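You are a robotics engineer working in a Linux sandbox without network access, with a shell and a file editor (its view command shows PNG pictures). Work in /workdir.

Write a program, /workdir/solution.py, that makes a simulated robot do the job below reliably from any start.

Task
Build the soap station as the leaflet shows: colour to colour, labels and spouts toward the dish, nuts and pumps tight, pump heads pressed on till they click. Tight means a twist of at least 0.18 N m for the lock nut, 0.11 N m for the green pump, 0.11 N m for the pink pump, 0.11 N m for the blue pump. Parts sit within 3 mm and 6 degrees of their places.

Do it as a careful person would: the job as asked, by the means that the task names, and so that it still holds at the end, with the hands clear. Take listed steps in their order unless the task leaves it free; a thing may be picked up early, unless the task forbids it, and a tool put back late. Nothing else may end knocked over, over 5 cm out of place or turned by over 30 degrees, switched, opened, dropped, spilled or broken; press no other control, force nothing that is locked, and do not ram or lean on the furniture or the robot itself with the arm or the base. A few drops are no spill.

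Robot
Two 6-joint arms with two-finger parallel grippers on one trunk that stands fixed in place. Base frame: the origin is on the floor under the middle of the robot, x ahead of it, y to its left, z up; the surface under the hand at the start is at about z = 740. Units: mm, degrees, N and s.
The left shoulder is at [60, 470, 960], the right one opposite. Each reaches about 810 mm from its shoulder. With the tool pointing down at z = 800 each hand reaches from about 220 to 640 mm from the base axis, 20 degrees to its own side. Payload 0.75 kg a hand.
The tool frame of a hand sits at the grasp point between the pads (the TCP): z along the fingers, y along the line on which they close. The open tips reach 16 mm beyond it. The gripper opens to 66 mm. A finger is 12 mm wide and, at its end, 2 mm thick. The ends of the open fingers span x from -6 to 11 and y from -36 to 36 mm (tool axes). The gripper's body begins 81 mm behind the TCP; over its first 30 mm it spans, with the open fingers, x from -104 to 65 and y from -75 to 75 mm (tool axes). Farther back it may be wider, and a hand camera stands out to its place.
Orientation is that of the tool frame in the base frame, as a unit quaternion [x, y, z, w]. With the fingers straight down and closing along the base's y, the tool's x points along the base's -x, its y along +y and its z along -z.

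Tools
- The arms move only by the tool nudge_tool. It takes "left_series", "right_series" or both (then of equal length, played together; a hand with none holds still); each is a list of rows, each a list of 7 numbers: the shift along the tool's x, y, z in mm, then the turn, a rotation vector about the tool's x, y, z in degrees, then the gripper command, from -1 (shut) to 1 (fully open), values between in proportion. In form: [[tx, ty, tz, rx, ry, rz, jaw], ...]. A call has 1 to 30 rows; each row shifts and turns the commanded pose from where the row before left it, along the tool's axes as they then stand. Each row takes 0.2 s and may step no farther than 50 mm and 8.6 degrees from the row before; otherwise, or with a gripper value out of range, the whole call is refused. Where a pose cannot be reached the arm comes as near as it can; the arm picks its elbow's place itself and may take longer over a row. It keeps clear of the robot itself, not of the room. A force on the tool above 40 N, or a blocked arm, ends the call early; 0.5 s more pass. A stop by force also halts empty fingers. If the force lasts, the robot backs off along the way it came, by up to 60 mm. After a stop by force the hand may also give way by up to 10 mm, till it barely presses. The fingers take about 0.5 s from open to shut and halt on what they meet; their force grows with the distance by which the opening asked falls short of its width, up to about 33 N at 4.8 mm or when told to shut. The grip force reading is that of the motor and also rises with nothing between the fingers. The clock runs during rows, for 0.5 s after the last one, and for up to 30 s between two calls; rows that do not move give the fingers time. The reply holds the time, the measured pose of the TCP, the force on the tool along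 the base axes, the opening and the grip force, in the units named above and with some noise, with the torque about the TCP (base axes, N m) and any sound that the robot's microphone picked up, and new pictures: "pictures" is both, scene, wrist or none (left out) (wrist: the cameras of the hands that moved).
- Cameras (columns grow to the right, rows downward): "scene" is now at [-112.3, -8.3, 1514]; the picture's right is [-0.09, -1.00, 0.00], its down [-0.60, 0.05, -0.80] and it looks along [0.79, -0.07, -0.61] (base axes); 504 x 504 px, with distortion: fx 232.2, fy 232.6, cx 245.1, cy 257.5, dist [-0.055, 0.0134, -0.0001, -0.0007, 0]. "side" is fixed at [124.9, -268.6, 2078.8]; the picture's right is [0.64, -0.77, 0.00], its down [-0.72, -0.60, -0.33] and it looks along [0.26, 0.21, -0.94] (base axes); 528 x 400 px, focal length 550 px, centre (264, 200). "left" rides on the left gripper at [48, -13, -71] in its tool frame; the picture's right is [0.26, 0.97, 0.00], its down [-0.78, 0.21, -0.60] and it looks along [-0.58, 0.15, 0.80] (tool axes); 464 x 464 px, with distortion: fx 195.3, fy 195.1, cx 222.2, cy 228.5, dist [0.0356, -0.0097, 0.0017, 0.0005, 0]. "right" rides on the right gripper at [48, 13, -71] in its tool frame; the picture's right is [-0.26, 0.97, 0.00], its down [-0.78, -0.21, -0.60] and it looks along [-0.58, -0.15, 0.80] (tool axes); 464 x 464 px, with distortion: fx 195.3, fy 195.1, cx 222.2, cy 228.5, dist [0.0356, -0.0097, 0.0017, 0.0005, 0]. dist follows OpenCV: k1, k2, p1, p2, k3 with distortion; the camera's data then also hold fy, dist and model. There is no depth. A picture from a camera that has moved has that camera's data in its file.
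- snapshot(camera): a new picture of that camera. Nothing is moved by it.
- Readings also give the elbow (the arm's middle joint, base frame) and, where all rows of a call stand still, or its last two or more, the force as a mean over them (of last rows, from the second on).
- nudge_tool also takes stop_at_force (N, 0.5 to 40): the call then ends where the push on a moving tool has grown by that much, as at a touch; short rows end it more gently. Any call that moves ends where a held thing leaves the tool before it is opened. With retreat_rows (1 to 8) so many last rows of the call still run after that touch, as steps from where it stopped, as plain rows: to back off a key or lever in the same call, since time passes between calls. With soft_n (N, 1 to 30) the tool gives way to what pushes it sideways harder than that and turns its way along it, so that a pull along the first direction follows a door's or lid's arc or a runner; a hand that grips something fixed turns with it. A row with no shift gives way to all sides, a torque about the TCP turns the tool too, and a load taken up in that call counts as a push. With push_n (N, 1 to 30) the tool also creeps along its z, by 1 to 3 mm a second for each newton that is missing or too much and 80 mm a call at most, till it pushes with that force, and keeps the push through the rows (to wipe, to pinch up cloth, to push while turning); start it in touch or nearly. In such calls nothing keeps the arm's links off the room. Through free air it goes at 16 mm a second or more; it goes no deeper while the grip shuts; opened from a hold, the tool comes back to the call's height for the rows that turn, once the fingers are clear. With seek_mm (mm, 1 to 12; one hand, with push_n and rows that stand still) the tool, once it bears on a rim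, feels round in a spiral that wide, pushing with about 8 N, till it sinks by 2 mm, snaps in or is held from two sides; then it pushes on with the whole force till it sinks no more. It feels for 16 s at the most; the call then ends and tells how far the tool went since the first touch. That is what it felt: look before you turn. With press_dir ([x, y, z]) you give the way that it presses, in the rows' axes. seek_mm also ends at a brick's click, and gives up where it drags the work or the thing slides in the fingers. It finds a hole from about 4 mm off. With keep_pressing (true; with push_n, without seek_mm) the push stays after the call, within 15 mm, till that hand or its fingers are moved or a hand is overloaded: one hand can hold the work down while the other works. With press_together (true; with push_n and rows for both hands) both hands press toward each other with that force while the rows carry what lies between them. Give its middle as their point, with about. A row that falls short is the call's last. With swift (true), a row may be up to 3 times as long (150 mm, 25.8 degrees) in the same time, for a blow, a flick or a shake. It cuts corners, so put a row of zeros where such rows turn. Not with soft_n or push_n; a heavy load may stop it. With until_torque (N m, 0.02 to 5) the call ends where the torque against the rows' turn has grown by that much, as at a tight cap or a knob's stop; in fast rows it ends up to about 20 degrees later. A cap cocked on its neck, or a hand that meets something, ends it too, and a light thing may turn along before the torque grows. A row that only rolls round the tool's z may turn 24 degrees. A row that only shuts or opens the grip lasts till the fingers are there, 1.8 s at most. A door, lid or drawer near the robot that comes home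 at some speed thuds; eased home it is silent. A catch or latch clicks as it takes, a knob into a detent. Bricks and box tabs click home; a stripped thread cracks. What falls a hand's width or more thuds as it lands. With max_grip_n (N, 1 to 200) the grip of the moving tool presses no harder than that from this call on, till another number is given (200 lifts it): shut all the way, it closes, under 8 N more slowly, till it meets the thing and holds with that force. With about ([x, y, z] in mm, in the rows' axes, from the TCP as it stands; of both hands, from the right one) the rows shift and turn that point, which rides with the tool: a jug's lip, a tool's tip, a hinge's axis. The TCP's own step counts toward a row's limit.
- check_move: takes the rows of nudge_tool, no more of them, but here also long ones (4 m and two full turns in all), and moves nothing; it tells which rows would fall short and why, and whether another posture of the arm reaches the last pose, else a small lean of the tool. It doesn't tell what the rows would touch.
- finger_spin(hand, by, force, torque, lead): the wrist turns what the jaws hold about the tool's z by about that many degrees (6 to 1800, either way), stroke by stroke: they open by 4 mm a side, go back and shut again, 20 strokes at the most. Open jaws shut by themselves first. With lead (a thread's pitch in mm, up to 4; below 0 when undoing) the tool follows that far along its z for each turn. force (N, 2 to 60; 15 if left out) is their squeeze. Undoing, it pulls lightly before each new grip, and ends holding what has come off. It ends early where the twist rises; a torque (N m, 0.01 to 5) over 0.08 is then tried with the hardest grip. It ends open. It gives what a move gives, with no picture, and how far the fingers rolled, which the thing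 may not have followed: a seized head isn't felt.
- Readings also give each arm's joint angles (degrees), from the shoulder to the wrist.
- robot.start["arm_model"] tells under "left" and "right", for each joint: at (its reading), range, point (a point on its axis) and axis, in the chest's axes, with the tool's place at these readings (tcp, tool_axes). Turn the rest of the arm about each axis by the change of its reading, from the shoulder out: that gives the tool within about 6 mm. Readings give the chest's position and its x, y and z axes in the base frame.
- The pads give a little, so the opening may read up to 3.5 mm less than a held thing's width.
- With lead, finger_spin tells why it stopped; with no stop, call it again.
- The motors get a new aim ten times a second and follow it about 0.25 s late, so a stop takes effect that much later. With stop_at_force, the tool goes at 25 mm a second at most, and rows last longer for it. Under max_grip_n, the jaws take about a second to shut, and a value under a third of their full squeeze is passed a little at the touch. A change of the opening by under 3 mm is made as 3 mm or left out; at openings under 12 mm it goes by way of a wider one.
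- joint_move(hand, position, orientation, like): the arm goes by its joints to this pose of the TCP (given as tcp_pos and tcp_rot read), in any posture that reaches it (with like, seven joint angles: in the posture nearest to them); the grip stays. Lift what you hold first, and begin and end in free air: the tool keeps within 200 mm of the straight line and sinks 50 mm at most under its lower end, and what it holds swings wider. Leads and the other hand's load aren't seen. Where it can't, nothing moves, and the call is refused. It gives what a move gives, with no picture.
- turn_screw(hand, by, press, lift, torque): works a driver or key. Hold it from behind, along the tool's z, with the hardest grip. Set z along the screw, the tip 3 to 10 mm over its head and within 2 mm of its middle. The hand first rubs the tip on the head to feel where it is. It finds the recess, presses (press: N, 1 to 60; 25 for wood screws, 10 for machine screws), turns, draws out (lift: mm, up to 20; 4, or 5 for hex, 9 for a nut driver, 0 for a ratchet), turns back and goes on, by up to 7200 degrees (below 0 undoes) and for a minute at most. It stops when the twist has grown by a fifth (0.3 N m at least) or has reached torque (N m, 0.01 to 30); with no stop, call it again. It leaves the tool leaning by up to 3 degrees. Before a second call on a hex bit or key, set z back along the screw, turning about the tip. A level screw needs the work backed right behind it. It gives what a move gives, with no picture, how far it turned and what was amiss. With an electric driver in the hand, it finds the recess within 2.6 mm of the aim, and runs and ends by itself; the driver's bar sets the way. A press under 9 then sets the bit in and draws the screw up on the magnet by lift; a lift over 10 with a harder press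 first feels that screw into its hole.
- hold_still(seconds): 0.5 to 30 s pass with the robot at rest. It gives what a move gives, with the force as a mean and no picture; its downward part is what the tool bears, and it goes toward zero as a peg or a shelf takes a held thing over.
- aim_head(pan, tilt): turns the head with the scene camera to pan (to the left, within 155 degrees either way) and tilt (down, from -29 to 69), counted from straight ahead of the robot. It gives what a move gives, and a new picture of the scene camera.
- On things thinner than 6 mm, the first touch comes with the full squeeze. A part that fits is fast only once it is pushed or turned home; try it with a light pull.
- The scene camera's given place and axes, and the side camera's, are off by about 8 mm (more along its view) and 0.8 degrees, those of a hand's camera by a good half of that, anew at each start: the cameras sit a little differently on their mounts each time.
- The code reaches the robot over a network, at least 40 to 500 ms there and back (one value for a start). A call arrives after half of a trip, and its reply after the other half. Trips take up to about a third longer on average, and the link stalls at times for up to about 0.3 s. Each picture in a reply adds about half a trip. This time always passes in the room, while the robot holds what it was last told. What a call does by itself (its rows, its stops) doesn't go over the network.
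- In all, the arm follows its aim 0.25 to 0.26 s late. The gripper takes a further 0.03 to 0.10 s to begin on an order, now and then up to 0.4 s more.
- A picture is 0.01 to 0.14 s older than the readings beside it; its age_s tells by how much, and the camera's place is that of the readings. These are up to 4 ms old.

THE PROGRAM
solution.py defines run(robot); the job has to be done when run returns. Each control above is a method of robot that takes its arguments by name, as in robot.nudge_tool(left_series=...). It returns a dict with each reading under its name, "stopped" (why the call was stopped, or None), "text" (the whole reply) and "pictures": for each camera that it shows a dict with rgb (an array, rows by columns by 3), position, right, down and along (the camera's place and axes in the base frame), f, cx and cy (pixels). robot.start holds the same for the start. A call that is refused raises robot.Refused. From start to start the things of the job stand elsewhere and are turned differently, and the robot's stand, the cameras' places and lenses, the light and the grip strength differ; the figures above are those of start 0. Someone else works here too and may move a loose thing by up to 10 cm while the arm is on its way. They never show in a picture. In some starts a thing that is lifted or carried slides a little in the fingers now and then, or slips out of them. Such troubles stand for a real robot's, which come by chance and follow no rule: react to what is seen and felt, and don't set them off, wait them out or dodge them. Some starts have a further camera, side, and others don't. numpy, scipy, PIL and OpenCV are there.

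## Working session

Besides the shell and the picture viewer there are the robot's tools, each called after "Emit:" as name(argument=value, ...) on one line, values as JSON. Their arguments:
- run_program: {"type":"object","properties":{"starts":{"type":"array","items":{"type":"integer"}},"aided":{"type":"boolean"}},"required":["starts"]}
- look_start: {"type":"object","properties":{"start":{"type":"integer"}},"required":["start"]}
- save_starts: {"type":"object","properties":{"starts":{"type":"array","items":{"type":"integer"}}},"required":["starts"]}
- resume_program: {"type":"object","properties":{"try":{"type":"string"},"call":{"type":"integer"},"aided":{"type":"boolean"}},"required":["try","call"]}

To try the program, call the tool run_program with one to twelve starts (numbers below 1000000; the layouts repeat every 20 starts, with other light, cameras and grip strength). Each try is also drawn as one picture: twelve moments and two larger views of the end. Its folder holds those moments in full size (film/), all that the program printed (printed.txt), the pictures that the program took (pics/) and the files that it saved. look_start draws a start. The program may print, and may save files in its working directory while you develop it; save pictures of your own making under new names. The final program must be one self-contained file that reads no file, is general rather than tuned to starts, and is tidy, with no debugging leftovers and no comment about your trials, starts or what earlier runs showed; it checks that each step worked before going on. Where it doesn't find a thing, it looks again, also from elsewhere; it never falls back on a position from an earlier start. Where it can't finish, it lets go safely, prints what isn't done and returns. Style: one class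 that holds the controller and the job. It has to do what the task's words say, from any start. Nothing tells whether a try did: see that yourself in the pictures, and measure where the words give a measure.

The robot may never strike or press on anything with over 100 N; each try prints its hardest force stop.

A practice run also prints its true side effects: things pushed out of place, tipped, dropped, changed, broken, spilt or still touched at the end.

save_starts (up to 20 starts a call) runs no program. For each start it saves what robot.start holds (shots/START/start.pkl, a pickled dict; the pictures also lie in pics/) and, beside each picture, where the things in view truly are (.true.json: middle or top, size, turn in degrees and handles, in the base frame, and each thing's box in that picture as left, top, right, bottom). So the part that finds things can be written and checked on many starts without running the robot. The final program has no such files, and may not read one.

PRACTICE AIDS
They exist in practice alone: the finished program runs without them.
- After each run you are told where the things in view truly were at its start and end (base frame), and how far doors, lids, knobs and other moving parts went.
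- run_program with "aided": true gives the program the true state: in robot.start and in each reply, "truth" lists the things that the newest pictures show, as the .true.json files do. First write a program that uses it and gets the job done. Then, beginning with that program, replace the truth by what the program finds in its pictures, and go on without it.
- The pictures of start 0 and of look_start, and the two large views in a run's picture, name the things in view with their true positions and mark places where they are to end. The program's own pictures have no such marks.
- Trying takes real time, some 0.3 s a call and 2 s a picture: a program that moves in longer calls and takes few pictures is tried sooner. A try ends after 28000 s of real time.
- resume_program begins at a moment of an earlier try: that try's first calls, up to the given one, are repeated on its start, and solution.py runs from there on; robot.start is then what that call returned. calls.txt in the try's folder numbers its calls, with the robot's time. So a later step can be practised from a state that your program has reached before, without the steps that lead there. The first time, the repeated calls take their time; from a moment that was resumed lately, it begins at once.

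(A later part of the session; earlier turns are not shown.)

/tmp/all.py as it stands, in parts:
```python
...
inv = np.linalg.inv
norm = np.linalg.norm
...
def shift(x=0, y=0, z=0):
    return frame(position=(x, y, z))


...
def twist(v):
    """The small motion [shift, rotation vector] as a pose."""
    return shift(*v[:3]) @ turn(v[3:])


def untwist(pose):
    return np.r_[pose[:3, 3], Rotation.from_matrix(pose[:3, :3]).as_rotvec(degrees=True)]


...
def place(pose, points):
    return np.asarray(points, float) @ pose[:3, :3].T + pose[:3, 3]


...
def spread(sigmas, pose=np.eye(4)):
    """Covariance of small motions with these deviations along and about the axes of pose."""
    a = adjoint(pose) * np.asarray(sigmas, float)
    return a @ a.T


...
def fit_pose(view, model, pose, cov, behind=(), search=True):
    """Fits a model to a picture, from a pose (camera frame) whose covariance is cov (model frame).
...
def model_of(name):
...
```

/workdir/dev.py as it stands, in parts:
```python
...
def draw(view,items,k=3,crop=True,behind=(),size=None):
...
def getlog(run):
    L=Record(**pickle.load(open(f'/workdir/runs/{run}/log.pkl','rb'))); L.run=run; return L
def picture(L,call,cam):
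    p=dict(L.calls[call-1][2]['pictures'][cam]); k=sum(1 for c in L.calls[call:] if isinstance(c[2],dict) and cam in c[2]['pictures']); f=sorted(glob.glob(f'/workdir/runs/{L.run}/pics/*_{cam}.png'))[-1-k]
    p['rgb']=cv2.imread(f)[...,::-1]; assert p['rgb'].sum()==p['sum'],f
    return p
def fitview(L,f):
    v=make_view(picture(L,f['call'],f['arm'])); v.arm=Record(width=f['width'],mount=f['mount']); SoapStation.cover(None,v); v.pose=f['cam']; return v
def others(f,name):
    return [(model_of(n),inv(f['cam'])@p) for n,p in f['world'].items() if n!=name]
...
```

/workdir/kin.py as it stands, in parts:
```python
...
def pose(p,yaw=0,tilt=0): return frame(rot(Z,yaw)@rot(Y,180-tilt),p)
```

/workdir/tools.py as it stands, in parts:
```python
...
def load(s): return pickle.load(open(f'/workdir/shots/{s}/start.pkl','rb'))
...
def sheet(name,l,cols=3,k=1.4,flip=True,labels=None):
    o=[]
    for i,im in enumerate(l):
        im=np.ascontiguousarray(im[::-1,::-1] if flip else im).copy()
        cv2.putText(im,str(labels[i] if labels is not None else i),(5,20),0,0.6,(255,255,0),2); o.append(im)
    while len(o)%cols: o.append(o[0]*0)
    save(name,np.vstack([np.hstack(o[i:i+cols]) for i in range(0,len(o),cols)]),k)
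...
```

```bash
cd /workdir; cat src/b_xsearch.py; cat > t40.py <<'E'
from dev import *
import sys
cases=[('026_start153','blue bottle',272),('027_start166','blue bottle',206),('028_start180','green bottle',147),('033_start202','blue bottle',243),('033_start208','blue bottle',287),('033_start208','blue bottle',290),('033_start203','bar',319),('033_start219','pink bottle',257),('026_start140','blue bottle',294),('033_start208','blue bottle',380)]
rng=np.random.default_rng(0); ims=[]
for run,name,call in cases:
    L=getlog(run); f=[f for f in L.fits if f['call']==call and f['name']==name][-1]; v=fitview(L,f); M=model_of(name); beh=others(f,name)
    inhand=f['mount']@f['expected']; about=inv(inhand)@shift(z=10)
    S=spread((7,.4,7,2,9,6),about); root=np.linalg.cholesky(S+1e-9*np.eye(6)); res=[]
    t=time.process_time()
    for k in range(24):
        p=f['expected']@twist(root@rng.standard_normal(6)*(k>0)*.9)
        r=fit_pose(v,M,p,S*.25,beh); r.d=untwist(shift(z=-10)@f['mount']@r.pose@inv(inhand)@shift(z=10)); res.append(r)
    res.sort(key=lambda r:-r.share*min(r.count/40,1))
    print(run,name,call,'was %.2f'%f['share'],'cpu %.1f'%(time.process_time()-t),'shares',[round(r.share,2) for r in res[:8]]); print('   ',res[0].d.round(1),res[1].d.round(1),'n %d'%res[0].count)
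    ims.append(draw(v,[(M,res[0].pose)],3,True,beh,300))
sheet('a',ims,5,1,True,[c[2] for c in cases])
E
python t40.py
```

```text
# ---------------------------------------------------------------- finding a thing anywhere


def edge_field(views, grid, z, cue):
    """The edges that the views show at height z, as complex numbers over a grid; of twice the angle where either contrast will do."""
    total, count = 0, 0
    for view in views:
        points = place(inv(view.pose), np.dstack([grid, np.full(grid.shape[:2], z)]))
        uv = pixels(view, points)
        free = (1 - lookup(view.covered, uv, 1)) * (points[..., 2] > 10)
        down, across = np.gradient(lookup(blurred(view, 1.0), uv) @ np.float32(cue[:3]))
        slope = down + 1j * across
        total = total + free * slope / (np.abs(slope) + 0.3) * (slope / (np.abs(slope) + 1e-6) if cue[3] else 1)
        count = count + free
    return (total / np.maximum(count, 0.6 * len(views))).astype(np.complex64)


def likely_poses(views, model, rest, centre, radius, cell):
    """Yields the poses, like rest but turned and within radius of centre, where a model's outline from above shows best."""
    outline = Record(edges=model.edges.copy(), planes=model.planes)
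    outer, crease = outline.edges[:, 13:17], outline.edges[:, 17:]
    crease[crease.any(1)] = outer[crease.any(1) & ((outer * crease).sum(1) < 0)] = EITHER
    points, _, inward, cues = visible_edges(outline, place(inv(rest), 5000 * Z))
    points, inward = place(rest, points), unit((inward @ rest[:3, :3].T)[:, :2]) @ (1, 1j)
    pick = slice(None, None, len(points) // 70 + 1)
    spots, levels, inward, cues = points[pick, :2] @ (1, 1j) / cell, (points[pick, 2] / 3).round() * 3, inward[pick], cues[pick]
    inner, margin = int(radius / cell), int(np.abs(spots).max()) + 2
    steps = cell * np.arange(-inner - margin, inner + margin + 1)
    grid = np.dstack(np.meshgrid(centre[0] + steps, centre[1] + steps, indexing='ij'))
    field = functools.cache(lambda z, cue: edge_field(views, grid, z, cue))
    period = model.period if rest[2, 2] > 0.9 else 360
    yaws = np.linspace(0, period, int(period * RAD * margin / 2.5) + 1, endpoint=False)
    scores = np.zeros((len(yaws), 2 * inner + 1, 2 * inner + 1), np.float32)
    for score, spin in zip(scores, np.exp(1j * yaws * RAD)):
        for spot, z, normal, cue in zip(spots * spin, levels, inward * spin, cues):
            i, j = margin + round(spot.real), margin + round(spot.imag)
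            part = field(z, tuple(cue))[i:i + len(score), j:j + len(score)]
            score += (part * np.complex64(normal ** -(1 + cue[3]))).real
    for _ in range(60):
        k, i, j = np.unravel_index(scores.argmax(), scores.shape)
        yield upright(*grid[margin + i, margin + j], 0, yaws[k]) @ rest
        scores[np.abs(wrap(yaws - yaws[k], period or 360)) < 25, max(i - 2, 0):i + 3, max(j - 2, 0):j + 3] = -np.inf


def fit_views(views, model, pose, sigmas, others):
    """Fits a model to several pictures at once; tells the pose, and the share and number of outline samples found."""
    cov, jitter = spread(sigmas, frame(pose[:3, :3].T)), spread((0.7, 0.7, 0.7, 0.3, 0.3, 0.3))
    start, doubt = pose, cov
    for _ in range(2):
        info, pull, fits = inv(cov), -inv(cov) @ untwist(inv(start) @ pose), []
        for view in views:
            camera = inv(view.pose)
            fit = fit_pose(view, model, camera @ pose, doubt + jitter, [(other, camera @ at) for other, at in others], False)
            trust = inv(np.eye(6) + fit.info @ jitter)
            info, pull = info + trust @ fit.info, pull + trust @ (fit.info @ untwist(inv(camera @ pose) @ fit.pose) + fit.pull)
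            fits.append(fit)
        pose, doubt = pose @ twist(np.linalg.solve(info, pull)), inv(info)
    count = sum(fit.count for fit in fits)
    return Record(pose=pose, count=count, share=count / (sum(fit.shown for fit in fits) + 10))


def fit_freely(views, model, pose, others):
    """The best fit to several pictures near a pose, however the thing leans."""
    seeds = [pose]
    for view in views[-4:]:
        camera, doubt = inv(view.pose), spread((5, 5, 4, 4, 4, 4))
        seeds.append(view.pose @ search_pose(view, model, camera @ pose, doubt, [(other, camera @ at) for other, at in others]))
    return max((fit_views(views, model, seed, (2.5, 2.5, 3, 5, 5, 3), others) for seed in seeds), key=lambda fit: fit.share)


def label_evidence(views, pose, hue, others):
    """Above zero as far as the views show a label on a bottle's front face, below zero as far as they show none."""
    levels = np.repeat([12, 16, 20, 76, 78, 35, 42, 49, 56, 63], 5)
    spots, evidence = place(pose, np.c_[np.tile(np.linspace(-11, 11, 5), 10), np.full(50, -22.2), levels]), 0.0
    for view in views:
        camera, facing = inv(view.pose), unit(view.pose[:3, 3] - spots[37]) @ -pose[:3, 1]
        clear = in_sight(view, place(camera, spots), [(model, camera @ at) for model, at in others])
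        if facing > 0.12 and clear[:25].sum() > 3 and clear[25:].sum() > 6:
            colours = lookup(view.rgb, pixels(view, place(camera, spots))[None])[0]
            tint = colours @ hue[:3] / (colours.mean(1) + 1) * 100
            plain, middle = np.median(tint[:25][clear[:25]]), np.median(tint[25:][clear[25:]])
            if plain > 1:
                evidence += np.clip(1.2 - 2 * middle / plain, -1, 1) * min(facing / 0.3, 1) * min(clear[25:].mean() * 2, 1)
    return evidence
026_start153 blue bottle 272 was 0.56 cpu 0.7 shares [np.float64(0.68), np.float64(0.68), np.float64(0.67), np.float64(0.67), np.float64(0.65), np.float64(0.65), np.float64(0.6), np.float64(0.56)]
    [ 0.6  0.5 -3.6 -1.6  2.3 -5.7] [-0.3  0.1 -2.5 -1.8  3.  -5.4] n 75
027_start166 blue bottle 206 was 0.51 cpu 0.8 shares [np.float64(0.82), np.float64(0.81), np.float64(0.81), np.float64(0.8), np.float64(0.79), np.float64(0.76), np.float64(0.68), np.float64(0.67)]
    [ 1.   0.1 -4.9 -0.3  4.6 -8.3] [ 1.1  0.1 -5.  -0.3  4.5 -8.2] n 88
028_start180 green bottle 147 was 0.58 cpu 0.6 shares [np.float64(0.63), np.float64(0.62), np.float64(0.61), np.float64(0.58), np.float64(0.53), np.float64(0.59), np.float64(0.57), np.float64(0.56)]
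    [ 1.3  1.2  0.4 -3.1  2.8 -4.4] [-2.1 -0.4  3.1  2.9  0.  -2.8] n 34
033_start202 blue bottle 243 was 0.52 cpu 0.7 shares [np.float64(0.69), np.float64(0.68), np.float64(0.65), np.float64(0.65), np.float64(0.65), np.float64(0.63), np.float64(0.62), np.float64(0.57)]
    [ 1.1  0.  -0.5 -0.6  0.6  6.7] [ 0.9  0.1 -0.2 -0.4  0.7  5.8] n 64
033_start208 blue bottle 287 was 0.55 cpu 0.8 shares [np.float64(0.96), np.float64(0.95), np.float64(0.94), np.float64(0.85), np.float64(0.81), np.float64(0.8), np.float64(0.8), np.float64(0.79)]
    [ 2.3  0.4 13.1  0.  -0.6 -2.6] [ 2.5  0.2 12.8 -0.2 -0.8 -2.4] n 102
033_start208 blue bottle 290 was 0.43 cpu 0.9 shares [np.float64(0.78), np.float64(0.77), np.float64(0.74), np.float64(0.73), np.float64(0.72), np.float64(0.72), np.float64(0.71), np.float64(0.71)]
    [ 2.7  0.4 12.3  0.6 -0.9 -1.2] [ 2.6 -0.1 12.7  0.4 -0.3 -1.5] n 82
033_start203 bar 319 was 0.81 cpu 1.2 shares [np.float64(0.81), np.float64(0.81), np.float64(0.81), np.float64(0.81), np.float64(0.81), np.float64(0.81), np.float64(0.81), np.float64(0.81)]
    [ 0.1  0.  -0.3  1.  -6.3 -0.5] [ 0.2  0.1 -0.4  0.6 -6.3 -0.4] n 159
033_start219 pink bottle 257 was 0.70 cpu 1.0 shares [np.float64(0.76), np.float64(0.75), np.float64(0.75), np.float64(0.74), np.float64(0.72), np.float64(0.71), np.float64(0.68), np.float64(0.63)]
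    [-0.2  0.5  0.6 -1.   0.9 -0.8] [-0.4  0.5  0.7 -1.5  1.1 -0.1] n 71
026_start140 blue bottle 294 was 0.63 cpu 0.8 shares [np.float64(0.94), np.float64(0.93), np.float64(0.93), np.float64(0.92), np.float64(0.92), np.float64(0.92), np.float64(0.87), np.float64(0.86)]
    [-0.8  0.3 -0.4 -0.   0.6 -4.6] [-0.7  0.3 -0.6  0.   0.6 -4.6] n 99
033_start208 blue bottle 380 was 0.11 cpu 1.0 shares [np.float64(0.24), np.float64(0.13), np.float64(0.12), np.float64(0.11), np.float64(0.17), np.float64(0.12), np.float64(0.11), np.float64(0.11)]
    [ -6.4  -1.9  13.3   1.4 -16.8  -9.6] [ 0.6 -0.6  7.5  1.2  2.3  5.8] n 15
```

View /workdir/v/a.png

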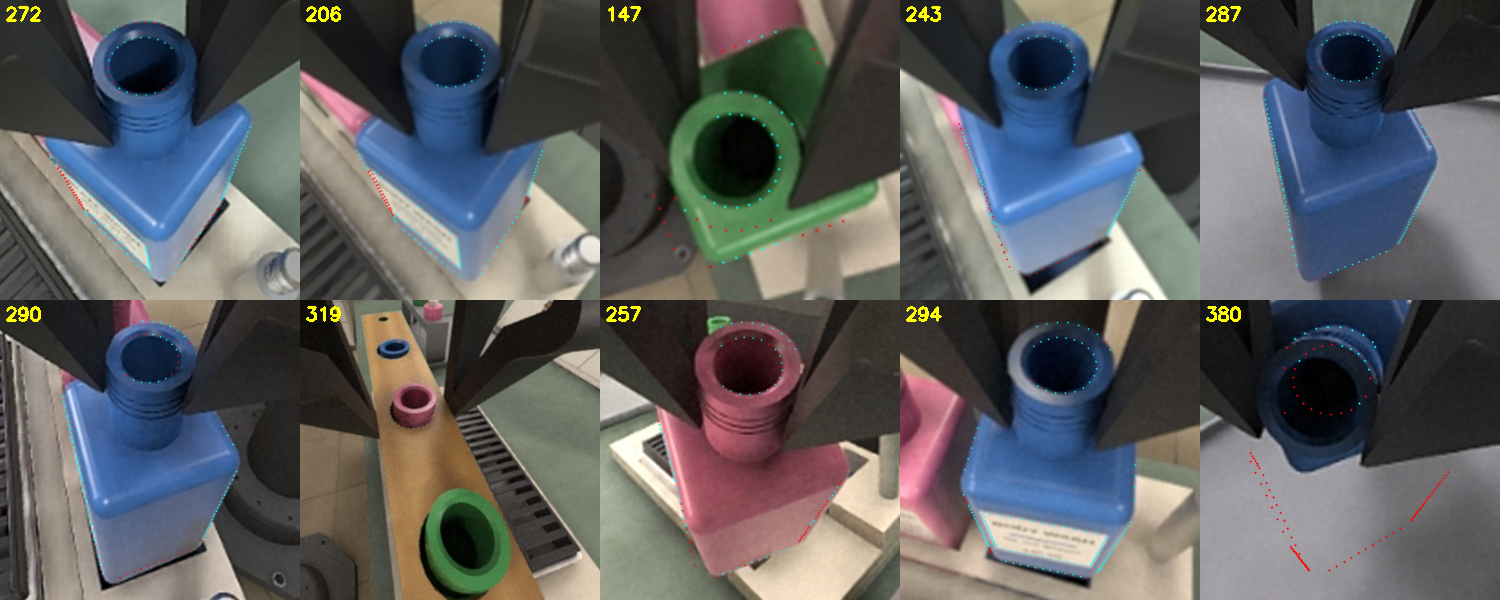

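```bash
cd /workdir; cat > t41.py <<'E'
from dev import *
import sys
rows=pickle.load(open('/tmp/rows.pkl','rb')); part=int(sys.argv[1])
rows=[r for r in rows if r[0]>='027']
rng=np.random.default_rng(0); out=[]; L=None
def merit(r): return 25*r.share*min(r.count/40,1)
for run,call,name,share,good,e,dy in rows[part::2]:
    if share>0.8: continue
    if L is None or L.run!=run: L=getlog(run)
    f=[f for f in L.fits if f['call']==call and f['name']==name][-1]; v=fitview(L,f); M=model_of(name); beh=others(f,name)
    p0=f['pose']; inhand=f['mount']@p0; about=inv(inhand)@shift(z=10)
    S=spread((6,.5,6,2,9,6),about); root=np.linalg.cholesky(S+1e-9*np.eye(6)); P=inv(S+spread((.3,)*6))
    base=fit_pose(v,M,p0,spread((.4,)*6),beh); res=[]
    for k in range(12):
        p=p0@twist(root@rng.standard_normal(6)*(k>0)*.9)
        r=fit_pose(v,M,p,S*.25,beh); a=untwist(inv(p0)@r.pose); r.m=merit(r)-a@P@a/2; r.a=a; res.append(r)
    r=max(res,key=lambda r:r.m)
    if not M.period: r.a[5]=0
    move=norm(place(r.pose,M.corners)-place(p0,M.corners),axis=1).max() if M.period else norm(place(r.pose,M.corners*(0,0,1))-place(p0,M.corners*(0,0,1)),axis=1).max()
    out.append((run,call,name,merit(base),r.m,move,norm(e),dy,r.a))
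pickle.dump(out,open(f'/tmp/out{part}.pkl','wb'))
E
python t41.py 0 & python t41.py 1; wait; python - <<'E'
import pickle,numpy as np
np.set_printoptions(precision=1,suppress=True)
o=pickle.load(open('/tmp/out0.pkl','rb'))+pickle.load(open('/tmp/out1.pkl','rb')); o.sort(key=lambda r:r[:2]); print(len(o))
last=None
for run,call,name,m0,m,move,e,dy,a in o:
    if m-m0>2 and move>2 and (run,name)!=last: print(run[4:],call,name,'%.1f -> %.1f move %.1f err %.1f dy %.0f'%(m0,m,move,e,dy),a); last=(run,name)
E
```

```text
Traceback (most recent call last):
  File "/workdir/t41.py", line 10, in <module>
    f=[f for f in L.fits if f['call']==call and f['name']==name][-1]; v=fitview(L,f); M=model_of(name); beh=others(f,name)
                                                                        ~~~~~~~^^^^^
  File "/workdir/dev.py", line 56, in fitview
    v=make_view(picture(L,f['call'],f['arm'])); v.arm=Record(width=f['width'],mount=f['mount']); SoapStation.cover(None,v); v.pose=f['cam']; return v
                ~~~~~~~^^^^^^^^^^^^^^^^^^^^^^
  File "/workdir/dev.py", line 53, in picture
    p['rgb']=cv2.imread(f)[...,::-1]; assert p['rgb'].sum()==p['sum'],f
                                             ^^^^^^^^^^^^^^^^^^^^^^^^
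AssertionError: /workdir/runs/028_start191/pics/1019_right.png
Traceback (most recent call last):
  File "/workdir/t41.py", line 10, in <module>
    f=[f for f in L.fits if f['call']==call and f['name']==name][-1]; v=fitview(L,f); M=model_of(name); beh=others(f,name)
                                                                        ~~~~~~~^^^^^
  File "/workdir/dev.py", line 56, in fitview
    v=make_view(picture(L,f['call'],f['arm'])); v.arm=Record(width=f['width'],mount=f['mount']); SoapStation.cover(None,v); v.pose=f['cam']; return v
                ~~~~~~~^^^^^^^^^^^^^^^^^^^^^^
  File "/workdir/dev.py", line 53, in picture
    p['rgb']=cv2.imread(f)[...,::-1]; assert p['rgb'].sum()==p['sum'],f
                                             ^^^^^^^^^^^^^^^^^^^^^^^^
AssertionError: /workdir/runs/028_start191/pics/1027_right.png
Traceback (most recent call last):
  File "<stdin>", line 3, in <module>
FileNotFoundError: [Errno 2] No such file or directory: '/tmp/out0.pkl'
```

```bash
cd /workdir; sed -i "s|f=sorted(glob.glob(f'/workdir/runs/{L.run}/pics/\*_{cam}.png'))|f=sorted(glob.glob(f'/workdir/runs/{L.run}/pics/*_{cam}.png'),key=lambda s:(len(s),s))|" dev.py; python t41.py 0 & python t41.py 1; wait; cat > t42.py <<'E'
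import pickle,numpy as np
np.set_printoptions(precision=1,suppress=True)
o=pickle.load(open('/tmp/out0.pkl','rb'))+pickle.load(open('/tmp/out1.pkl','rb')); o.sort(key=lambda r:r[:2]); print(len(o))
last=None
for run,call,name,m0,m,move,e,dy,a in o:
    if m-m0>2 and move>2 and (run,name)!=last: print(run[9:],call,name,'%.1f -> %.1f move %.1f err %.1f dy %.0f'%(m0,m,move,e,dy),a); last=(run,name)
E
python t42.py
```

```text
1015
161 305 nut 2 17.1 -> 20.9 move 6.2 err 3.1 dy 0 [ 1.3 -1.1 -2.7  8.8  7.8  0. ]
161 710 blue head 14.4 -> 16.9 move 3.9 err 2.0 dy 1 [-0.8  0.6  1.4 -1.9  1.4 -1.5]
162 752 pink head 14.1 -> 16.6 move 9.5 err 3.9 dy -1 [-1.3 -1.2  1.  -8.8  4.7 -0. ]
166 184 blue bottle 14.2 -> 18.6 move 4.4 err 5.0 dy 0 [ 0.2 -3.7  1.4 -2.1 -0.3 -0.2]
168 325 dish 13.5 -> 17.5 move 3.2 err 0.9 dy 1 [-0.7  0.7  0.9  1.3 -0.8  0.7]
170 48 dish 17.5 -> 20.3 move 5.3 err 0.7 dy 0 [ 4.5  0.7 -1.5  0.1  0.6  0.2]
170 346 nut 2 12.5 -> 19.0 move 3.6 err 2.7 dy 0 [-0.3 -1.1 -3.4 -2.4  0.7  0. ]
170 731 green head 12.6 -> 14.7 move 5.0 err 2.0 dy -1 [ 0.6  0.2  0.4 -3.8 -0.8 -3.1]
170 761 pink head 12.0 -> 17.4 move 4.3 err 1.9 dy -1 [-0.4  0.1  0.7 -2.6  3.  -3. ]
170 789 blue head 18.1 -> 20.8 move 2.7 err 1.9 dy 0 [-0.8 -0.5 -1.9 -2.6  1.   0.7]
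176 162 pink bottle 14.0 -> 17.1 move 8.7 err 4.7 dy 0 [-7.9  0.1 -1.4 -0.   5.   0.1]
176 651 green head 9.2 -> 11.4 move 4.3 err 0.6 dy -0 [ 0.8 -1.7 -3.  -3.4 -1.8 -0. ]
179 86 dish 16.8 -> 21.5 move 4.9 err 1.0 dy 1 [ 1.6  0.1  3.8 -1.2  0.2  0.1]
179 133 green bottle 10.9 -> 17.4 move 4.6 err 2.4 dy 1 [-0.1 -4.1  1.2 -2.4  0.1 -0. ]
179 242 nut 1 15.9 -> 19.2 move 2.1 err 0.4 dy 0 [ 0.1  0.5  0.6  4.2 -5.9  0. ]
179 267 nut 2 18.9 -> 21.1 move 3.0 err 2.1 dy 0 [-1.6  2.2  0.9  0.2 -0.9  0. ]
180 147 green bottle 10.9 -> 13.8 move 13.9 err 5.9 dy 6 [11.1 -1.6 -1.5 -1.6 -8.7  4.1]
180 706 green head 17.6 -> 22.5 move 4.8 err 1.8 dy 1 [ 0.5  3.3  3.   2.3 -0.1 -0. ]
186 588 blue pump 18.7 -> 21.3 move 4.0 err 0.6 dy 0 [ 0.4 -0.1  0.5 -0.3 -2.9  0. ]
186 643 green head 15.2 -> 18.8 move 6.7 err 1.9 dy 1 [-0.6 -2.3  1.6 -5.2  1.2  0.7]
186 672 pink head 16.7 -> 22.9 move 2.8 err 1.8 dy 0 [-0.1 -0.5  0.4 -2.4  0.1 -0.5]
186 706 blue head 16.9 -> 20.6 move 3.2 err 1.1 dy 1 [ 0.   0.3  0.2 -2.6 -1.1  1.6]
191 447 nut 2 10.4 -> 14.0 move 2.4 err 2.9 dy 0 [-1.  -0.3  1.3  0.3 -3.3  0. ]
195 242 blue bottle 14.4 -> 16.6 move 2.9 err 0.5 dy 0 [-1.4  1.1  1.5  0.9  1.3 -0.2]
195 517 pink pump 17.4 -> 20.1 move 4.3 err 1.1 dy 0 [ 0.7  0.3  0.2  0.1 -2.9  0. ]
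195 573 blue pump 9.1 -> 14.8 move 2.2 err 1.3 dy 0 [-0.9 -0.3  1.1 -0.  -1.4  0. ]
195 629 green head 7.2 -> 10.6 move 6.1 err 3.5 dy 1 [-2.  -2.3 -2.3  3.  -1.   1.5]
197 266 pink bottle 17.7 -> 20.7 move 2.0 err 2.1 dy -1 [-0.1  0.   1.8  0.3  0.2  0.1]
197 776 blue head 13.6 -> 16.0 move 8.0 err 2.0 dy -0 [-0.2  0.1 -1.   6.1  4.2  2.4]
199 121 grid 18.9 -> 22.5 move 8.0 err 1.5 dy 0 [ 7.9  0.3 -0.2  1.2  0.1  0. ]
199 197 blue bottle 10.5 -> 15.9 move 3.1 err 0.9 dy 3 [-0.9 -0.8 -0.9 -0.3  0.2  3.4]
199 509 pink pump 15.0 -> 17.5 move 2.6 err 0.6 dy 0 [-0.7 -0.2  1.1 -1.3 -1.7  0. ]
200 636 green head 19.0 -> 23.7 move 5.1 err 2.5 dy 0 [ 0.2 -0.3 -0.8 -5.5 -2.4  2.3]
201 604 blue pump 19.3 -> 21.8 move 3.7 err 2.2 dy 0 [-0.5  0.1  1.   0.5 -3.3  0. ]
201 659 green head 9.4 -> 11.5 move 2.4 err 1.5 dy -1 [-0.4  0.7  0.8  2.9  1.5  1.5]
202 74 dish 15.2 -> 19.5 move 8.6 err 2.1 dy -0 [-6.8  0.7  3.6  0.5  1.   0.3]
202 241 blue bottle 14.6 -> 16.9 move 2.1 err 1.5 dy 0 [-0.1  0.7  0.1  0.4  0.1 -2.8]
203 310 pink bottle 0.0 -> 6.2 move 13.8 err 1.0 dy 0 [ 9.9  2.8  5.2  1.2 -8.6  2.2]
203 549 green pump 14.6 -> 18.1 move 5.4 err 2.7 dy 0 [ 0.1 -0.7  0.3 -3.8 -0.6  0. ]
203 736 green head 17.6 -> 22.9 move 6.4 err 2.5 dy -0 [-0.7 -2.   1.4 -4.6  2.6 -2.5]
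208 287 blue bottle 13.9 -> 21.3 move 13.1 err 14.2 dy 4 [ -0.1   0.3 -12.8   0.4   0.3   0.5]
213 192 green bottle 15.4 -> 19.1 move 2.9 err 1.2 dy 2 [ 0.4  0.1 -1.7 -0.4  0.2  2.7]
213 315 nut 2 17.3 -> 19.9 move 2.0 err 1.7 dy 0 [ 0.3  0.1  0.5  3.6 -6.2  0. ]
213 680 green head 11.4 -> 13.9 move 8.7 err 3.0 dy -0 [ 1.9  3.6 -1.7  4.9 -2.9  4. ]
215 52 dish 19.4 -> 21.9 move 5.1 err 0.9 dy -1 [ 5.   0.1  0.   0.1  0.1 -0.1]
215 290 nut 1 11.0 -> 13.6 move 2.7 err 0.8 dy 0 [-0.1  0.1  1.1  3.1 -7.1  0. ]
215 608 blue pump 15.6 -> 18.3 move 2.3 err 142.1 dy 0 [-0.3 -0.1  1.3 -0.1 -1.8  0. ]
215 761 blue head 11.2 -> 17.3 move 7.0 err 6.4 dy 1 [-3.   5.4  1.8  6.2  2.2 -0.9]
217 176 green bottle 15.3 -> 18.2 move 2.5 err 0.4 dy 2 [-0.9  0.8  0.3  0.4  0.6 -2.4]
217 231 blue bottle 15.1 -> 18.2 move 2.9 err 1.1 dy -1 [ 1.6  1.5 -1.   1.1 -1.4 -0.2]
217 678 green head 16.7 -> 18.9 move 3.7 err 2.5 dy 1 [ 0.  -0.2  0.2  3.6  0.9 -1.5]
219 79 dish 18.8 -> 21.0 move 3.2 err 1.4 dy -1 [-0.4 -0.1  0.7 -2.1  1.2  0.4]
219 181 pink bottle 15.5 -> 20.2 move 5.5 err 0.8 dy 4 [ 1.3 -2.9  0.5 -1.7 -0.4  4.4]
219 301 blue bottle 18.6 -> 21.1 move 2.9 err 0.8 dy 0 [ 1.9  0.2 -1.1  0.2 -1.6 -1. ]
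219 350 nut 1 14.8 -> 17.3 move 2.1 err 1.9 dy 0 [ 0.4  0.1  0.6  3.6 -6.4  0. ]
```

```bash
cd /workdir; grep -h STOPPED runs/033_start*/trace.txt | cut -c1-140 | awk '{print $3,$4,$5,$6,$7,$8,$9,$10}' | sort | uniq -c; for r in 208 211; do python - <<E
from dev import *
L=getlog('033_start$r')
for i,(n,a,r) in enumerate(L.calls):
    if isinstance(r,dict) and r.get('stopped') and 'torque' not in r['stopped'] and not a.get('seek_mm'): print($r,i+1,r['stopped'][:80],[k for k in a],np.round(r['left_tcp_pos']),np.round(r['left_force']))
E
done; python tr.py 033_start211 | grep -v "fit " | grep -v "locate .* tray" | cut -c1-130 | tail -42
```

```text
      1 STOPPED nudge_tool stopped in row 1 (left hand):
      1 STOPPED nudge_tool stopped in row 2 (left hand):
      4 STOPPED nudge_tool stopped in row 2 (right hand):
      1 STOPPED nudge_tool stopped in row 3 (left hand):
      3 STOPPED nudge_tool stopped in row 5 (right hand):
      1 STOPPED nudge_tool stopped in row 6 (left hand):
     11 STOPPED nudge_tool stopped in row 8 (left hand):
      5 STOPPED nudge_tool stopped in row 8 (right hand):
208 90 stopped in row 6 (left hand): the force on the tool passed its limit at 40 N (th ['left_series', 'pictures'] [438.  87. 775.] [ 2. -5.  1.]
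211 460 stopped in row 8 (right hand): the force on the tool passed its limit at 40 N (t ['right_series', 'pictures'] [ 304.  512. 1026.] [ 1. -0.  1.]
211 604 stopped in row 1 (left hand): the held thing left the tool; the commanded pose i ['left_series', 'pictures'] [433.  27. 867.] [ 5. -5.  1.]
785 hover [0.5 0.2 19.4 -0.1 -0.2 -0.1] >16.1 >12.5 >7.5
789 down [-1.4 0.2 6.2 0 0 0.1]
791 left [0.2 0.2 6.3 -0.1 -0.1 0]
791 ===== put blue pump
791 truth blue pump [57.2 35.2 115 -165]
799 stroke 0 left left [-0.1 0.4 6.6] [0.5 -0.7 -2.8 0.3 0.2 0] 28.1 143:0.12 -144:-0.1
810 stroke 1 left left [-0.2 0.5 4.8] [1 -0.9 0.1 0.2 0.4 -0.1] 28.9 141:0.13 -143:-0.1
822 stroke 2 left left [-0.4 0.6 1.5] [0.1 0.2 -3 -0.1 -0.2 0.1] 28.6 -70:0.15 4:0.35 6:0.53
825 twist blue pump 0.34
827 ===== screw blue pump
827 truth blue pump [57.2 35 109 -168]
827 relay green pump 6.6 left 90 [624.8 567.1 755 -103 39.2 103]
834 gripped green pump 13.3 of 7.5 [0.4 -0.9 -2.2 0.1 0 0.2]
834 TROUBLE the green pump is not in the fingers
845 locate green pump share 0.67 n 169 [582.3 360.9 758.9 -30.5 86.2 30.5] 0
845 ===== put green pump
845 truth green pump [224.6 110.5 68 -112]
845 relay green pump 6.3 left 90 [574.7 571.5 755 -78.7 62.6 78.7]
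854 gripped green pump 13.5 of 7.5 [1 0.3 -0.2 -0.1 0.4 0.1]
854 TROUBLE the green pump is not in the fingers
865 locate green pump share 0.85 n 271 [585.1 361.1 758.9 -31.9 85.9 31.9] 0
865 ===== put green pump
865 truth green pump [225.5 107.4 71 -105]
865 relay green pump 6.4 left 90 [541.6 565.6 755 -89.6 53.5 89.6]
876 gripped green pump 13.5 of 7.5 [0.4 0.4 -0.1 0.1 -0.1 0.1]
876 TROUBLE the green pump is not in the fingers
887 locate green pump share 0.85 n 228 [584 364 758.7 -30.7 86.2 30.6] 0
887 ===== put green pump
887 truth green pump [227.7 111.3 74 -108]
887 relay green pump 6.2 left 90 [488.3 563.5 755 -46.6 81 46.6]
894 gripped green pump 13.5 of 7.5 [0.3 -1.6 -1.6 -0.1 -0.2 0.3]
894 TROUBLE the green pump is not in the fingers
905 locate green pump share 0.68 n 159 [583.2 363.4 759.3 -31.4 86.1 31.3] 0
905 ===== put green pump
905 truth green pump [226.8 110.8 74 -107]
905 relay green pump 6.8 left 90 [465.6 558.6 755 -102.1 40.3 102.1]
914 gripped green pump 13.5 of 7.5 [-0.1 2.5 -0.2 -0.1 0.1 3.4]
914 TROUBLE the green pump is not in the fingers
925 locate green pump share 0.75 n 189 [581.1 365.2 759.2 -26.1 87.4 26] 0
925 ===== put green pump
925 truth green pump [227.6 114.9 71 67]
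929 cpu 198
```

```bash
cd /workdir; cat src/g_survey.py
```

```text
    # ------------------------------------------------------------ looking round

    def look_round(self, arm, target, count, distances=(250, 330)):
        """Yields pictures of a point, taken from well-spread places and with the wrist in many postures."""
        points, postures, marks = self.obstacles(arm.held), [], []
        for _ in range(600):
            yaw, tilt, lean = bearing(target - arm.shoulder) + self.rng.uniform(-160, 160), *self.rng.uniform((-25, -22), (35, 22))
            tool = self.viewpoint(arm, target, self.rng.uniform(*distances), yaw, tilt, lean)
            q = self.joints_for(arm, tool)
            if effort(q) < 2.5 and self.clearance(arm, q, points, 66, None, 25) >= 25:
                postures.append(q)
                marks.append(np.r_[place(tool, arm.mount[:3, 3]) / 60, q[3:] / (40, 40, 120)])
            if len(postures) >= 12 * count:
                break
        chosen, gaps = [], -np.array([effort(q) for q in postures])
        while len(chosen) < min(count, len(postures)):
            chosen.append(gaps.argmax())
            gaps = norm(np.array(marks)[:, None] - np.array(marks)[chosen], axis=2).min(1)
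        arm.jaw = arm.jaw if arm.held else 1.0
        for q in sorted((postures[k] for k in chosen), key=lambda q: -q[5] * np.sign(arm.q[5])):
            yield self.travel(arm, self.tool_at(arm, q), look=True)

    def nearest_arm(self, point):
        arm = min(self.arms, key=lambda arm: norm(point - arm.shoulder))
        self.make_room(arm)
        return arm

    def posed(self, views):
        """The hands' pictures, each with its camera's pose as it is now estimated."""
        for view in views:
            view.pose = self.tool_at(view.arm, view.q) @ view.arm.mount
        return views

    def floor_at(self, point):
        inside = any((np.abs(place(inv(tray.pose), point)[:2]) < (130, 110)).all() for tray in self.trays)
        return TRAY_FLOOR if inside else TABLE

    def locate(self, name, views, centre, radius, cell=2, tries=4, raised=0):
        """The best fit of a thing to these pictures, within radius of centre and lying so much above the floor."""
        model, kind, fits = model_of(name), kind_of(name), []
        floor = (TRAY_FLOOR if kind else TABLE) + raised
        others = self.bodies(self.things.get(name), *(arm.held for arm in self.arms))
        solids = [body for body in others if kind and all(body[0] is not tray.model for tray in self.trays)]

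        def vacant(pose):
            return gap_to(np.vstack([place(pose, model.skin[::3]), place(pose, model.centre)]), solids, 0) > -4

        def attempt(seed, rest):
            fit = fit_views(views, model, seed, (1.5 * cell, 1.5 * cell, 2, 0.5, 0.5, 4), others)
            rise = fit.pose[2, 3] - rest[2, 3] - floor
            if vacant(fit.pose):
                fits.append(Record(**vars(fit), rest=rest, score=fit.share * min(fit.count * cell / 120, 1) - 0.004 * abs(rise)))

        for rest in kind.poses if kind else [np.eye(4)]:
            seeds = likely_poses(views, model, shift(z=floor) @ rest, centre, radius, cell)
            for seed in itertools.islice(filter(vacant, seeds), tries):
                attempt(seed, rest)
        if not fits:
            return Record(share=0.0, count=0)
        best = max(fits, key=lambda fit: fit.score)
        for along in (-9, -4.5, 4.5, 9) if model.size > 60 else ():
            attempt(best.pose @ shift(along), best.rest)
        best = max(fits, key=lambda fit: fit.score)
        note('locate', name, 'share %.2f n %d' % (best.share, best.count), untwist(best.pose), raised)
        leaning = fit_freely(views, model, best.pose, others) if kind else best
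        if leaning.share > best.share + 0.07 and vacant(leaning.pose):
            best = leaning
        if raised or best is leaning and kind:
            return Record(pose=best.pose, share=best.share, count=best.count, sigmas=(2, 2, 2, 2, 2, 2))
        flat = upright(*best.pose[:2, 3], self.floor_at(best.pose[:3, 3]) if kind else TABLE, yaw_of(best.pose @ inv(best.rest)))
        return Record(pose=flat @ best.rest, share=best.share, count=best.count, sigmas=(2.5, 2.5, 0.5, 0.3, 0.3, 2))

    def search(self, name, centre, views=()):
        """Finds a thing in these pictures, else in new ones, taken round centre and then ever farther from it."""
        kind, stand = kind_of(name), self.things['stand'].pose[:3, 3]
        cell, least = (2, kind.plain) if kind else (3, 0.55)
        spots = [centre] * (1 + bool(views)) + [centre + 190 * heading(angle) for angle in (90, -90, 180, 0, 135, -135, 45, -45)]
        for spot in spots:
            spot = np.r_[spot[:2], TABLE + 25]
            views = self.posed(views or list(self.look_round(self.nearest_arm(spot), spot, 5, (270, 330))))
            for tray in self.trays if views and self.panels else ():
                fit = self.locate(tray.name, views, tray.pose[:3, 3], 30, 3)
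                tray.pose = fit.pose if fit.share > 0.65 and fit.count > 200 else tray.pose
            fits = [self.locate(name, views, spot, 170, cell)] if views else []
            if fits and kind and name in self.things and fits[0].share < least + 0.15 and norm(spot - stand) < 220:
                fits += [self.locate(name, views, stand, 130, raised=raised) for raised in STAND_LEVELS]
            fit = max((fit for fit in fits if fit.count > 60), key=lambda fit: fit.share, default=None)
            if fit and fit.share > least:
                thing = self.add_thing(name, fit.pose, fit.sigmas)
                if name.endswith('bottle'):
                    self.find_label(thing, views)
                return thing
            views = ()
        raise Trouble(f'the {name} is not to be found')

    def labels(self, bottle, views):
        """For each of a bottle's four faces, how much speaks for its bearing the label."""
        hue, pose = HUE[bottle.name.split()[0]], self.pose_of(bottle)
        return np.array([label_evidence(self.posed(views), pose @ turn(Z, yaw), hue, self.bodies(bottle)) for yaw in range(0, 360, 90)])

    def find_label(self, bottle, views):
        """Turns the estimate of a bottle so that its front is the face with the label."""
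        evidence, centre = self.labels(bottle, views), place(self.pose_of(bottle), bottle.model.centre)
        for _ in range(3):
            if np.diff(np.sort(evidence))[-1] < 0.6:
                evidence += self.labels(bottle, list(self.look_round(self.nearest_arm(centre), centre, 3)))
        note('label', bottle.name, evidence)
        self.assume(bottle, bottle.parent, bottle.pose @ turn(Z, 90 * evidence.argmax()), (2, 2, 1, 0.5, 0.5, 2))

    def inspect(self, thing):
        """Makes sure of where a thing is, and searches for it if it is not where it was."""
        centre, views, seen = place(self.pose_of(thing), thing.model.centre), [], 0
        for view in self.look_round(self.nearest_arm(centre), centre, 5, (220, 300)):
            views.append(view)
            fit = self.see(view, thing, 0.5 if thing.kind else 0.6)
            seen += fit.good
            if seen >= 2 and 2 * seen > len(views):
                return
        self.search(thing.name, centre, views)

    def find_stand(self):
        """Finds the stand, the colours of its pockets and the leaflet with the head's camera."""
        hues = np.array([HUE[colour][:3] for colour in COLOURS])
        for pan, tilt in ((0, 50), (15, 42), (-15, 42), (0, 58), (35, 50), (-35, 50)):
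            self.read(self.robot.aim_head(pan=pan, tilt=tilt))
            view = make_view(self.reply['pictures']['scene'])
            stand = self.locate('stand', [view], (480, 8 * pan), 400, 4, 12)
            if stand.share < 0.55:
                continue
            spots = place(inv(view.pose) @ stand.pose, [(x, ROW, 25) for x in POCKETS])
            tints = lookup(blurred(view, 1.0), pixels(view, spots)[None])[0] @ hues.T
            order = max(itertools.permutations(range(3)), key=lambda order: tints[range(3), order].sum())
            leaflet = self.locate('leaflet', [view], stand.pose[:2, 3] + (250, 0), 200, 8)
            if tints[range(3), order].min() > 0.4 and leaflet.share > 0.35:
                self.pockets = {COLOURS[k]: x for k, x in zip(order, POCKETS)}
                self.add_thing('leaflet', leaflet.pose @ shift(x=-25), np.zeros(6))
                return self.add_thing('stand', stand.pose, (12, 12, 0.3, 0.1, 0.1, 1.5))
        raise Trouble('the stand is not to be found')

    def calibrate(self, arm):
        """Measures an arm's errors in pictures of the stand and of its fingers, and returns the pictures."""
        for _ in range(3):
            stand, views, seen = self.things['stand'], [], 0
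            for view in self.look_round(arm, place(stand.pose, 22 * Z), 6, (265, 330)):
                seen += self.see(view, stand, 0.65, ()).good
                views.append(view)
            if seen >= 4:
                break
            self.park(arm)
            self.find_stand()
        for view in views[:4]:
            self.see_fingers(view)
        for view in views:
            self.cover(view)
        return views

    def survey(self):
        """Measures the arms' errors, and finds the stand, the trays and the parts."""
        for arm in self.arms:
            self.park(arm)
        stand, sides = self.find_stand(), []
        for arm in self.arms:
            self.make_room(arm)
            views = self.calibrate(arm)
            spot = stand.pose[:3, 3] + (0, 275 * arm.side, 22)
            for view in self.look_round(arm, spot, 5, (265, 330)):
                self.see(view, stand, 0.65, ())
                views.append(view)
            sides.append(Record(spot=spot, views=views, near=views[-5:]))
        self.find_parts(sides)

    def find_parts(self, sides):
        everything = self.posed([view for side in sides for view in side.views])
        leaflet = self.things['leaflet']
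        fit = self.locate('leaflet', everything[::2], leaflet.pose[:2, 3], 70, 4)
        if fit.share > 0.5:
            leaflet.pose = fit.pose
        sides.sort(key=lambda side: -self.locate('bottle tray', side.near, side.spot, 120, 3).share)
        contents = [f'{colour} {part}' for part in ('bottle', 'head', 'pump') for colour in COLOURS], ['bar', 'dish', 'grid', 'nut 1', 'nut 2']
        for side, name, parts in zip(sides, ('bottle tray', 'parts tray'), contents):
            self.trays.append(self.search(name, side.spot, side.near))
            for part in parts:
                self.search(part, self.trays[-1].pose[:3, 3], side.near)
        for colour in COLOURS:
            self.find_label(self.things[colour + ' bottle'], sides[0].views)
        if self.things['bar'].pose[2, 3] > TRAY_FLOOR + 8:
            self.add_thing('supports', self.things['bar'].pose, np.zeros(6))
        self.unexplored, self.front = 0, self.find_front(everything)

    def find_front(self, views):
        """How far ahead the table begins: at the plainest straight line that runs past the trays' near sides."""
        x, y = np.mean([tray.pose[:2, 3] for tray in self.trays], 0)
        xs, strength = x - np.arange(150.0, 200), np.zeros(50)
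        spots = np.array([(ahead, y + aside, TABLE) for ahead in xs for aside in range(-250, 250, 5)])
        for view in views:
            seen = place(inv(view.pose), spots)
            clear = in_sight(view, seen, []).reshape(len(xs), -1).all(0)
            colours = lookup(view.rgb, pixels(view, seen).reshape(len(xs), -1, 2))[:, clear]
            strength += norm(np.gradient(colours.sum(1), axis=0), axis=1)
        return xs[strength.argmax()]
```

```bash
cd /workdir; python tr.py 033_start208 76 112 | grep -v "fit " | cut -c1-150; python tr.py 033_start211 440 480 | grep -v "fit " | cut -c1-150;  python tr.py 033_start211 590 625 | grep -v "fit " | cut -c1-150; python - <<E
from dev import *
L=getlog('033_start211')
for c in range(455,463):
    n,a,r=L.calls[c-1]; print(c,[ (k,len(v)) for k,v in a.items() if 'series' in k],np.round(r['left_tcp_pos']),np.round(r['right_tcp_pos']),np.round(r['right_force']))
print(L.calls[459][2]['stopped'])
L=getlog('033_start208')
for c in range(86,93):
    n,a,r=L.calls[c-1]; print(c,[ (k,len(v)) for k,v in a.items() if 'series' in k],np.round(r['left_tcp_pos']),np.round(r['left_force']),r['left_grip_width'])
E
```

```text
78 locate bottle tray share 0.76 n 198 [570 380.8 739.6 -0.1 0.3 0.1] 0
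78 locate parts tray share 0.87 n 93 [572.5 -176.7 735.2 -0.3 -0.4 0.1] 0
78 locate stand share 0.93 n 2224 [521.5 122.5 739.9 -0.2 -0.1 34.1] 0
78 dragged [521.5 122.5 740 0 0 34.1]
78 drag left 30 59.7 [-108 35] 36 [521.5 122.5 740 0 0 34.1] [526.5 26.9 740 0 0 0] [526.5 26.9 740 0 0 0]
85 gripped stand 59.8 of 59.7 [-0.4 -0.1 -0.3 0.5 0.1 -0.3]
86 hauled 3.5 [-12.2 -5.1 -1.7 0.3 0 -1.6] 60 60.1 [3.7, -12.4, -5.5]
87 hauled 3.2 [-10.3 -9.6 -1.4 0.3 -0.1 -2] 82 61.9 [3, -10.7, -6.3]
88 hauled 2.8 [-0.5 4.2 -2.1 0.2 0.2 -0.3] 88 63 [-7.4, 17.3, 8.3]
89 hauled 3.2 [11.8 17.9 -1.9 0.2 0.2 2] 82 62.6 [-2, 16.9, 6.6]
90 STOPPED nudge_tool stopped in row 6 (left hand): the force on the tool passed its limit at 40 N (the readings are from after the stop); the command
90 hauled 5.2 [19.6 33.6 -2 0.2 0.1 1.8] 77 63 [1.8, -5.2, 0.6]
95 dragged [544.5 78.8 739.9 -0.1 0.1 11.8]
95 drag left 40 59.7 [21.6 35] 10 [544.5 78.8 739.9 -0.1 0.1 11.8] [526.5 26.9 740 0 0 0] [526.5 26.9 740 0 0 0]
102 gripped stand 59.8 of 59.7 [0.5 -0.1 0.2 -0.1 0.5 0.1]
103 hauled 3.5 [7.9 11 -1.6 -0.7 1.2 2.4] 55 60.1 [-6.5, 17.1, 8.9]
104 hauled 4.9 [9.6 9.2 -1.9 -1.9 1.5 3] 51 60.5 [-4.4, 20.4, 6.1]
105 hauled 6.1 [-4 -4.3 -1.5 -1.9 1.9 1.1] 52 60.5 [18.3, -4.3, -5.2]
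106 hauled 5.6 [13.4 21.9 -2.6 2.5 -0.5 1.1] 53 60.5 [-8.7, 3.2, -3]
107 hauled 3.2 [13 15.7 -0.8 -0.7 0.8 2.4] 52 60.1 [5.7, 9.2, -1.3]
112 dragged [522.9 23.6 740.1 -0.1 0 1]
112 plan dish 3.4 right 40
442 gripped nut 2 23.9 of 24.6 [0.3 0.1 -0.3 -0.1 0.2 -0.3]
449 hover [-0.6 0.2 16.7 0.2 0.1 -0.1] >11.8 >8.3
452 down [-0.1 0.9 8.2 0.5 -0.1 -0.5]
454 left [0.1 0.2 8.4 -0.1 0 0]
454 ===== put nut 2
454 truth lock nut [-105.3 35.4 113 -136]
454 truth lock nut [106.1 33.1 113 179]
454 drag right -40 59.7 [-63.4 35] 7 [557.4 85.4 739.9 0 0 56.5] [528.8 110.1 740 0 0 60] [528.8 110.1 740 0 0 60]
460 STOPPED nudge_tool stopped in row 8 (right hand): the force on the tool passed its limit at 40 N (the readings are from after the stop); the comma
460 TROUBLE the right arm was stopped: stopped in row 8 (right hand): the force on the tool passed its limit at 40 N (the readings are from after the 
471 confirm nut 1 share 0.72 [0 -0.3 8.1 0.1 -0.1 0] share 0.75 [0.1 -0.3 7.6 0.3 0.8 2.3]
471 ===== screw nut 1
471 truth lock nut [-105.6 34.9 113 -133]
471 truth lock nut [106.3 35.5 113 179]
471 drag right 40 59.7 [-109.4 35] 7 [562.9 91.6 739.7 -0.2 0 55.9] [528.8 110.1 740 0 0 60] [528.8 110.1 740 0 0 60]
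479 gripped stand 59.8 of 59.7 [-0.2 0.2 -0.1 -0.1 -0.2 0.5]
480 hauled 3.5 [-2.6 -17.6 0.2 0.1 -0.1 -1.5] 66 60.1 [15.6, 5.9, -5.8]
592 stroke 8 left left [0.4 -0.2 0.7] [2 0.4 -0.4 0 0.6 0.3] 23.9
593 STOPPED nudge_tool stopped in row 8 (left hand): the torque grew by the amount asked; the commanded pose is now the measured one -74:-0.1 -72:0.14
604 STOPPED nudge_tool stopped in row 1 (left hand): the held thing left the tool; the commanded pose is now the measured one -50:0.00
605 twist nut 1 0.13 -144:-0.2
607 TROUBLE the work has shifted under the hand
617 confirm nut 1 share 0.77 [0.3 0 0.7 0.3 0 -0.4] share 0.76 [0.2 0.1 0.9 -0.5 0.1 1.1]
617 ===== screw nut 1
617 truth lock nut [-104.8 35.5 105 -63]
617 truth lock nut [106.9 34.7 113 179]
455 [('left_series', 16)] [ 306.  511. 1027.] [ 304. -510. 1029.] [ 1. -1.  0.]
456 [('right_series', 22)] [ 305.  512. 1026.] [490.  52. 882.] [-10. -11.   2.]
457 [('right_series', 4)] [ 305.  512. 1026.] [494.  57. 867.] [3. 3. 4.]
458 [('right_series', 2)] [ 305.  512. 1026.] [491.  55. 864.] [1. 1. 2.]
459 [('right_series', 2)] [ 305.  512. 1026.] [491.  54. 863.] [1. 0. 2.]
460 [('right_series', 9)] [ 304.  512. 1026.] [497.  64. 823.] [ 5.  7. -1.]
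461 [('left_series', 4)] [ 305.  512. 1026.] [497.  63. 823.] [ 6.  7. -1.]
462 [('right_series', 4)] [ 305.  512. 1026.] [498.  65. 832.] [ 8. 10. -5.]
stopped in row 8 (right hand): the force on the tool passed its limit at 40 N (the readings are from after the stop); the commanded pose is now the measured one
86 [('left_series', 9)] [443.  81. 773.] [  4. -12.  -6.] 60.1
87 [('left_series', 8)] [441. 121. 775.] [  3. -11.  -6.] 61.9
88 [('left_series', 9)] [448. 139. 775.] [-7. 17.  8.] 63.0
89 [('left_series', 8)] [444. 110. 775.] [-2. 17.  7.] 62.6
90 [('left_series', 8)] [438.  87. 775.] [ 2. -5.  1.] 63.0
91 [('left_series', 4)] [437.  87. 775.] [  2.  -4. -11.] 63.0
92 [('left_series', 2)] [438.  86. 779.] [ 2. -3. -7.] 65.9
```

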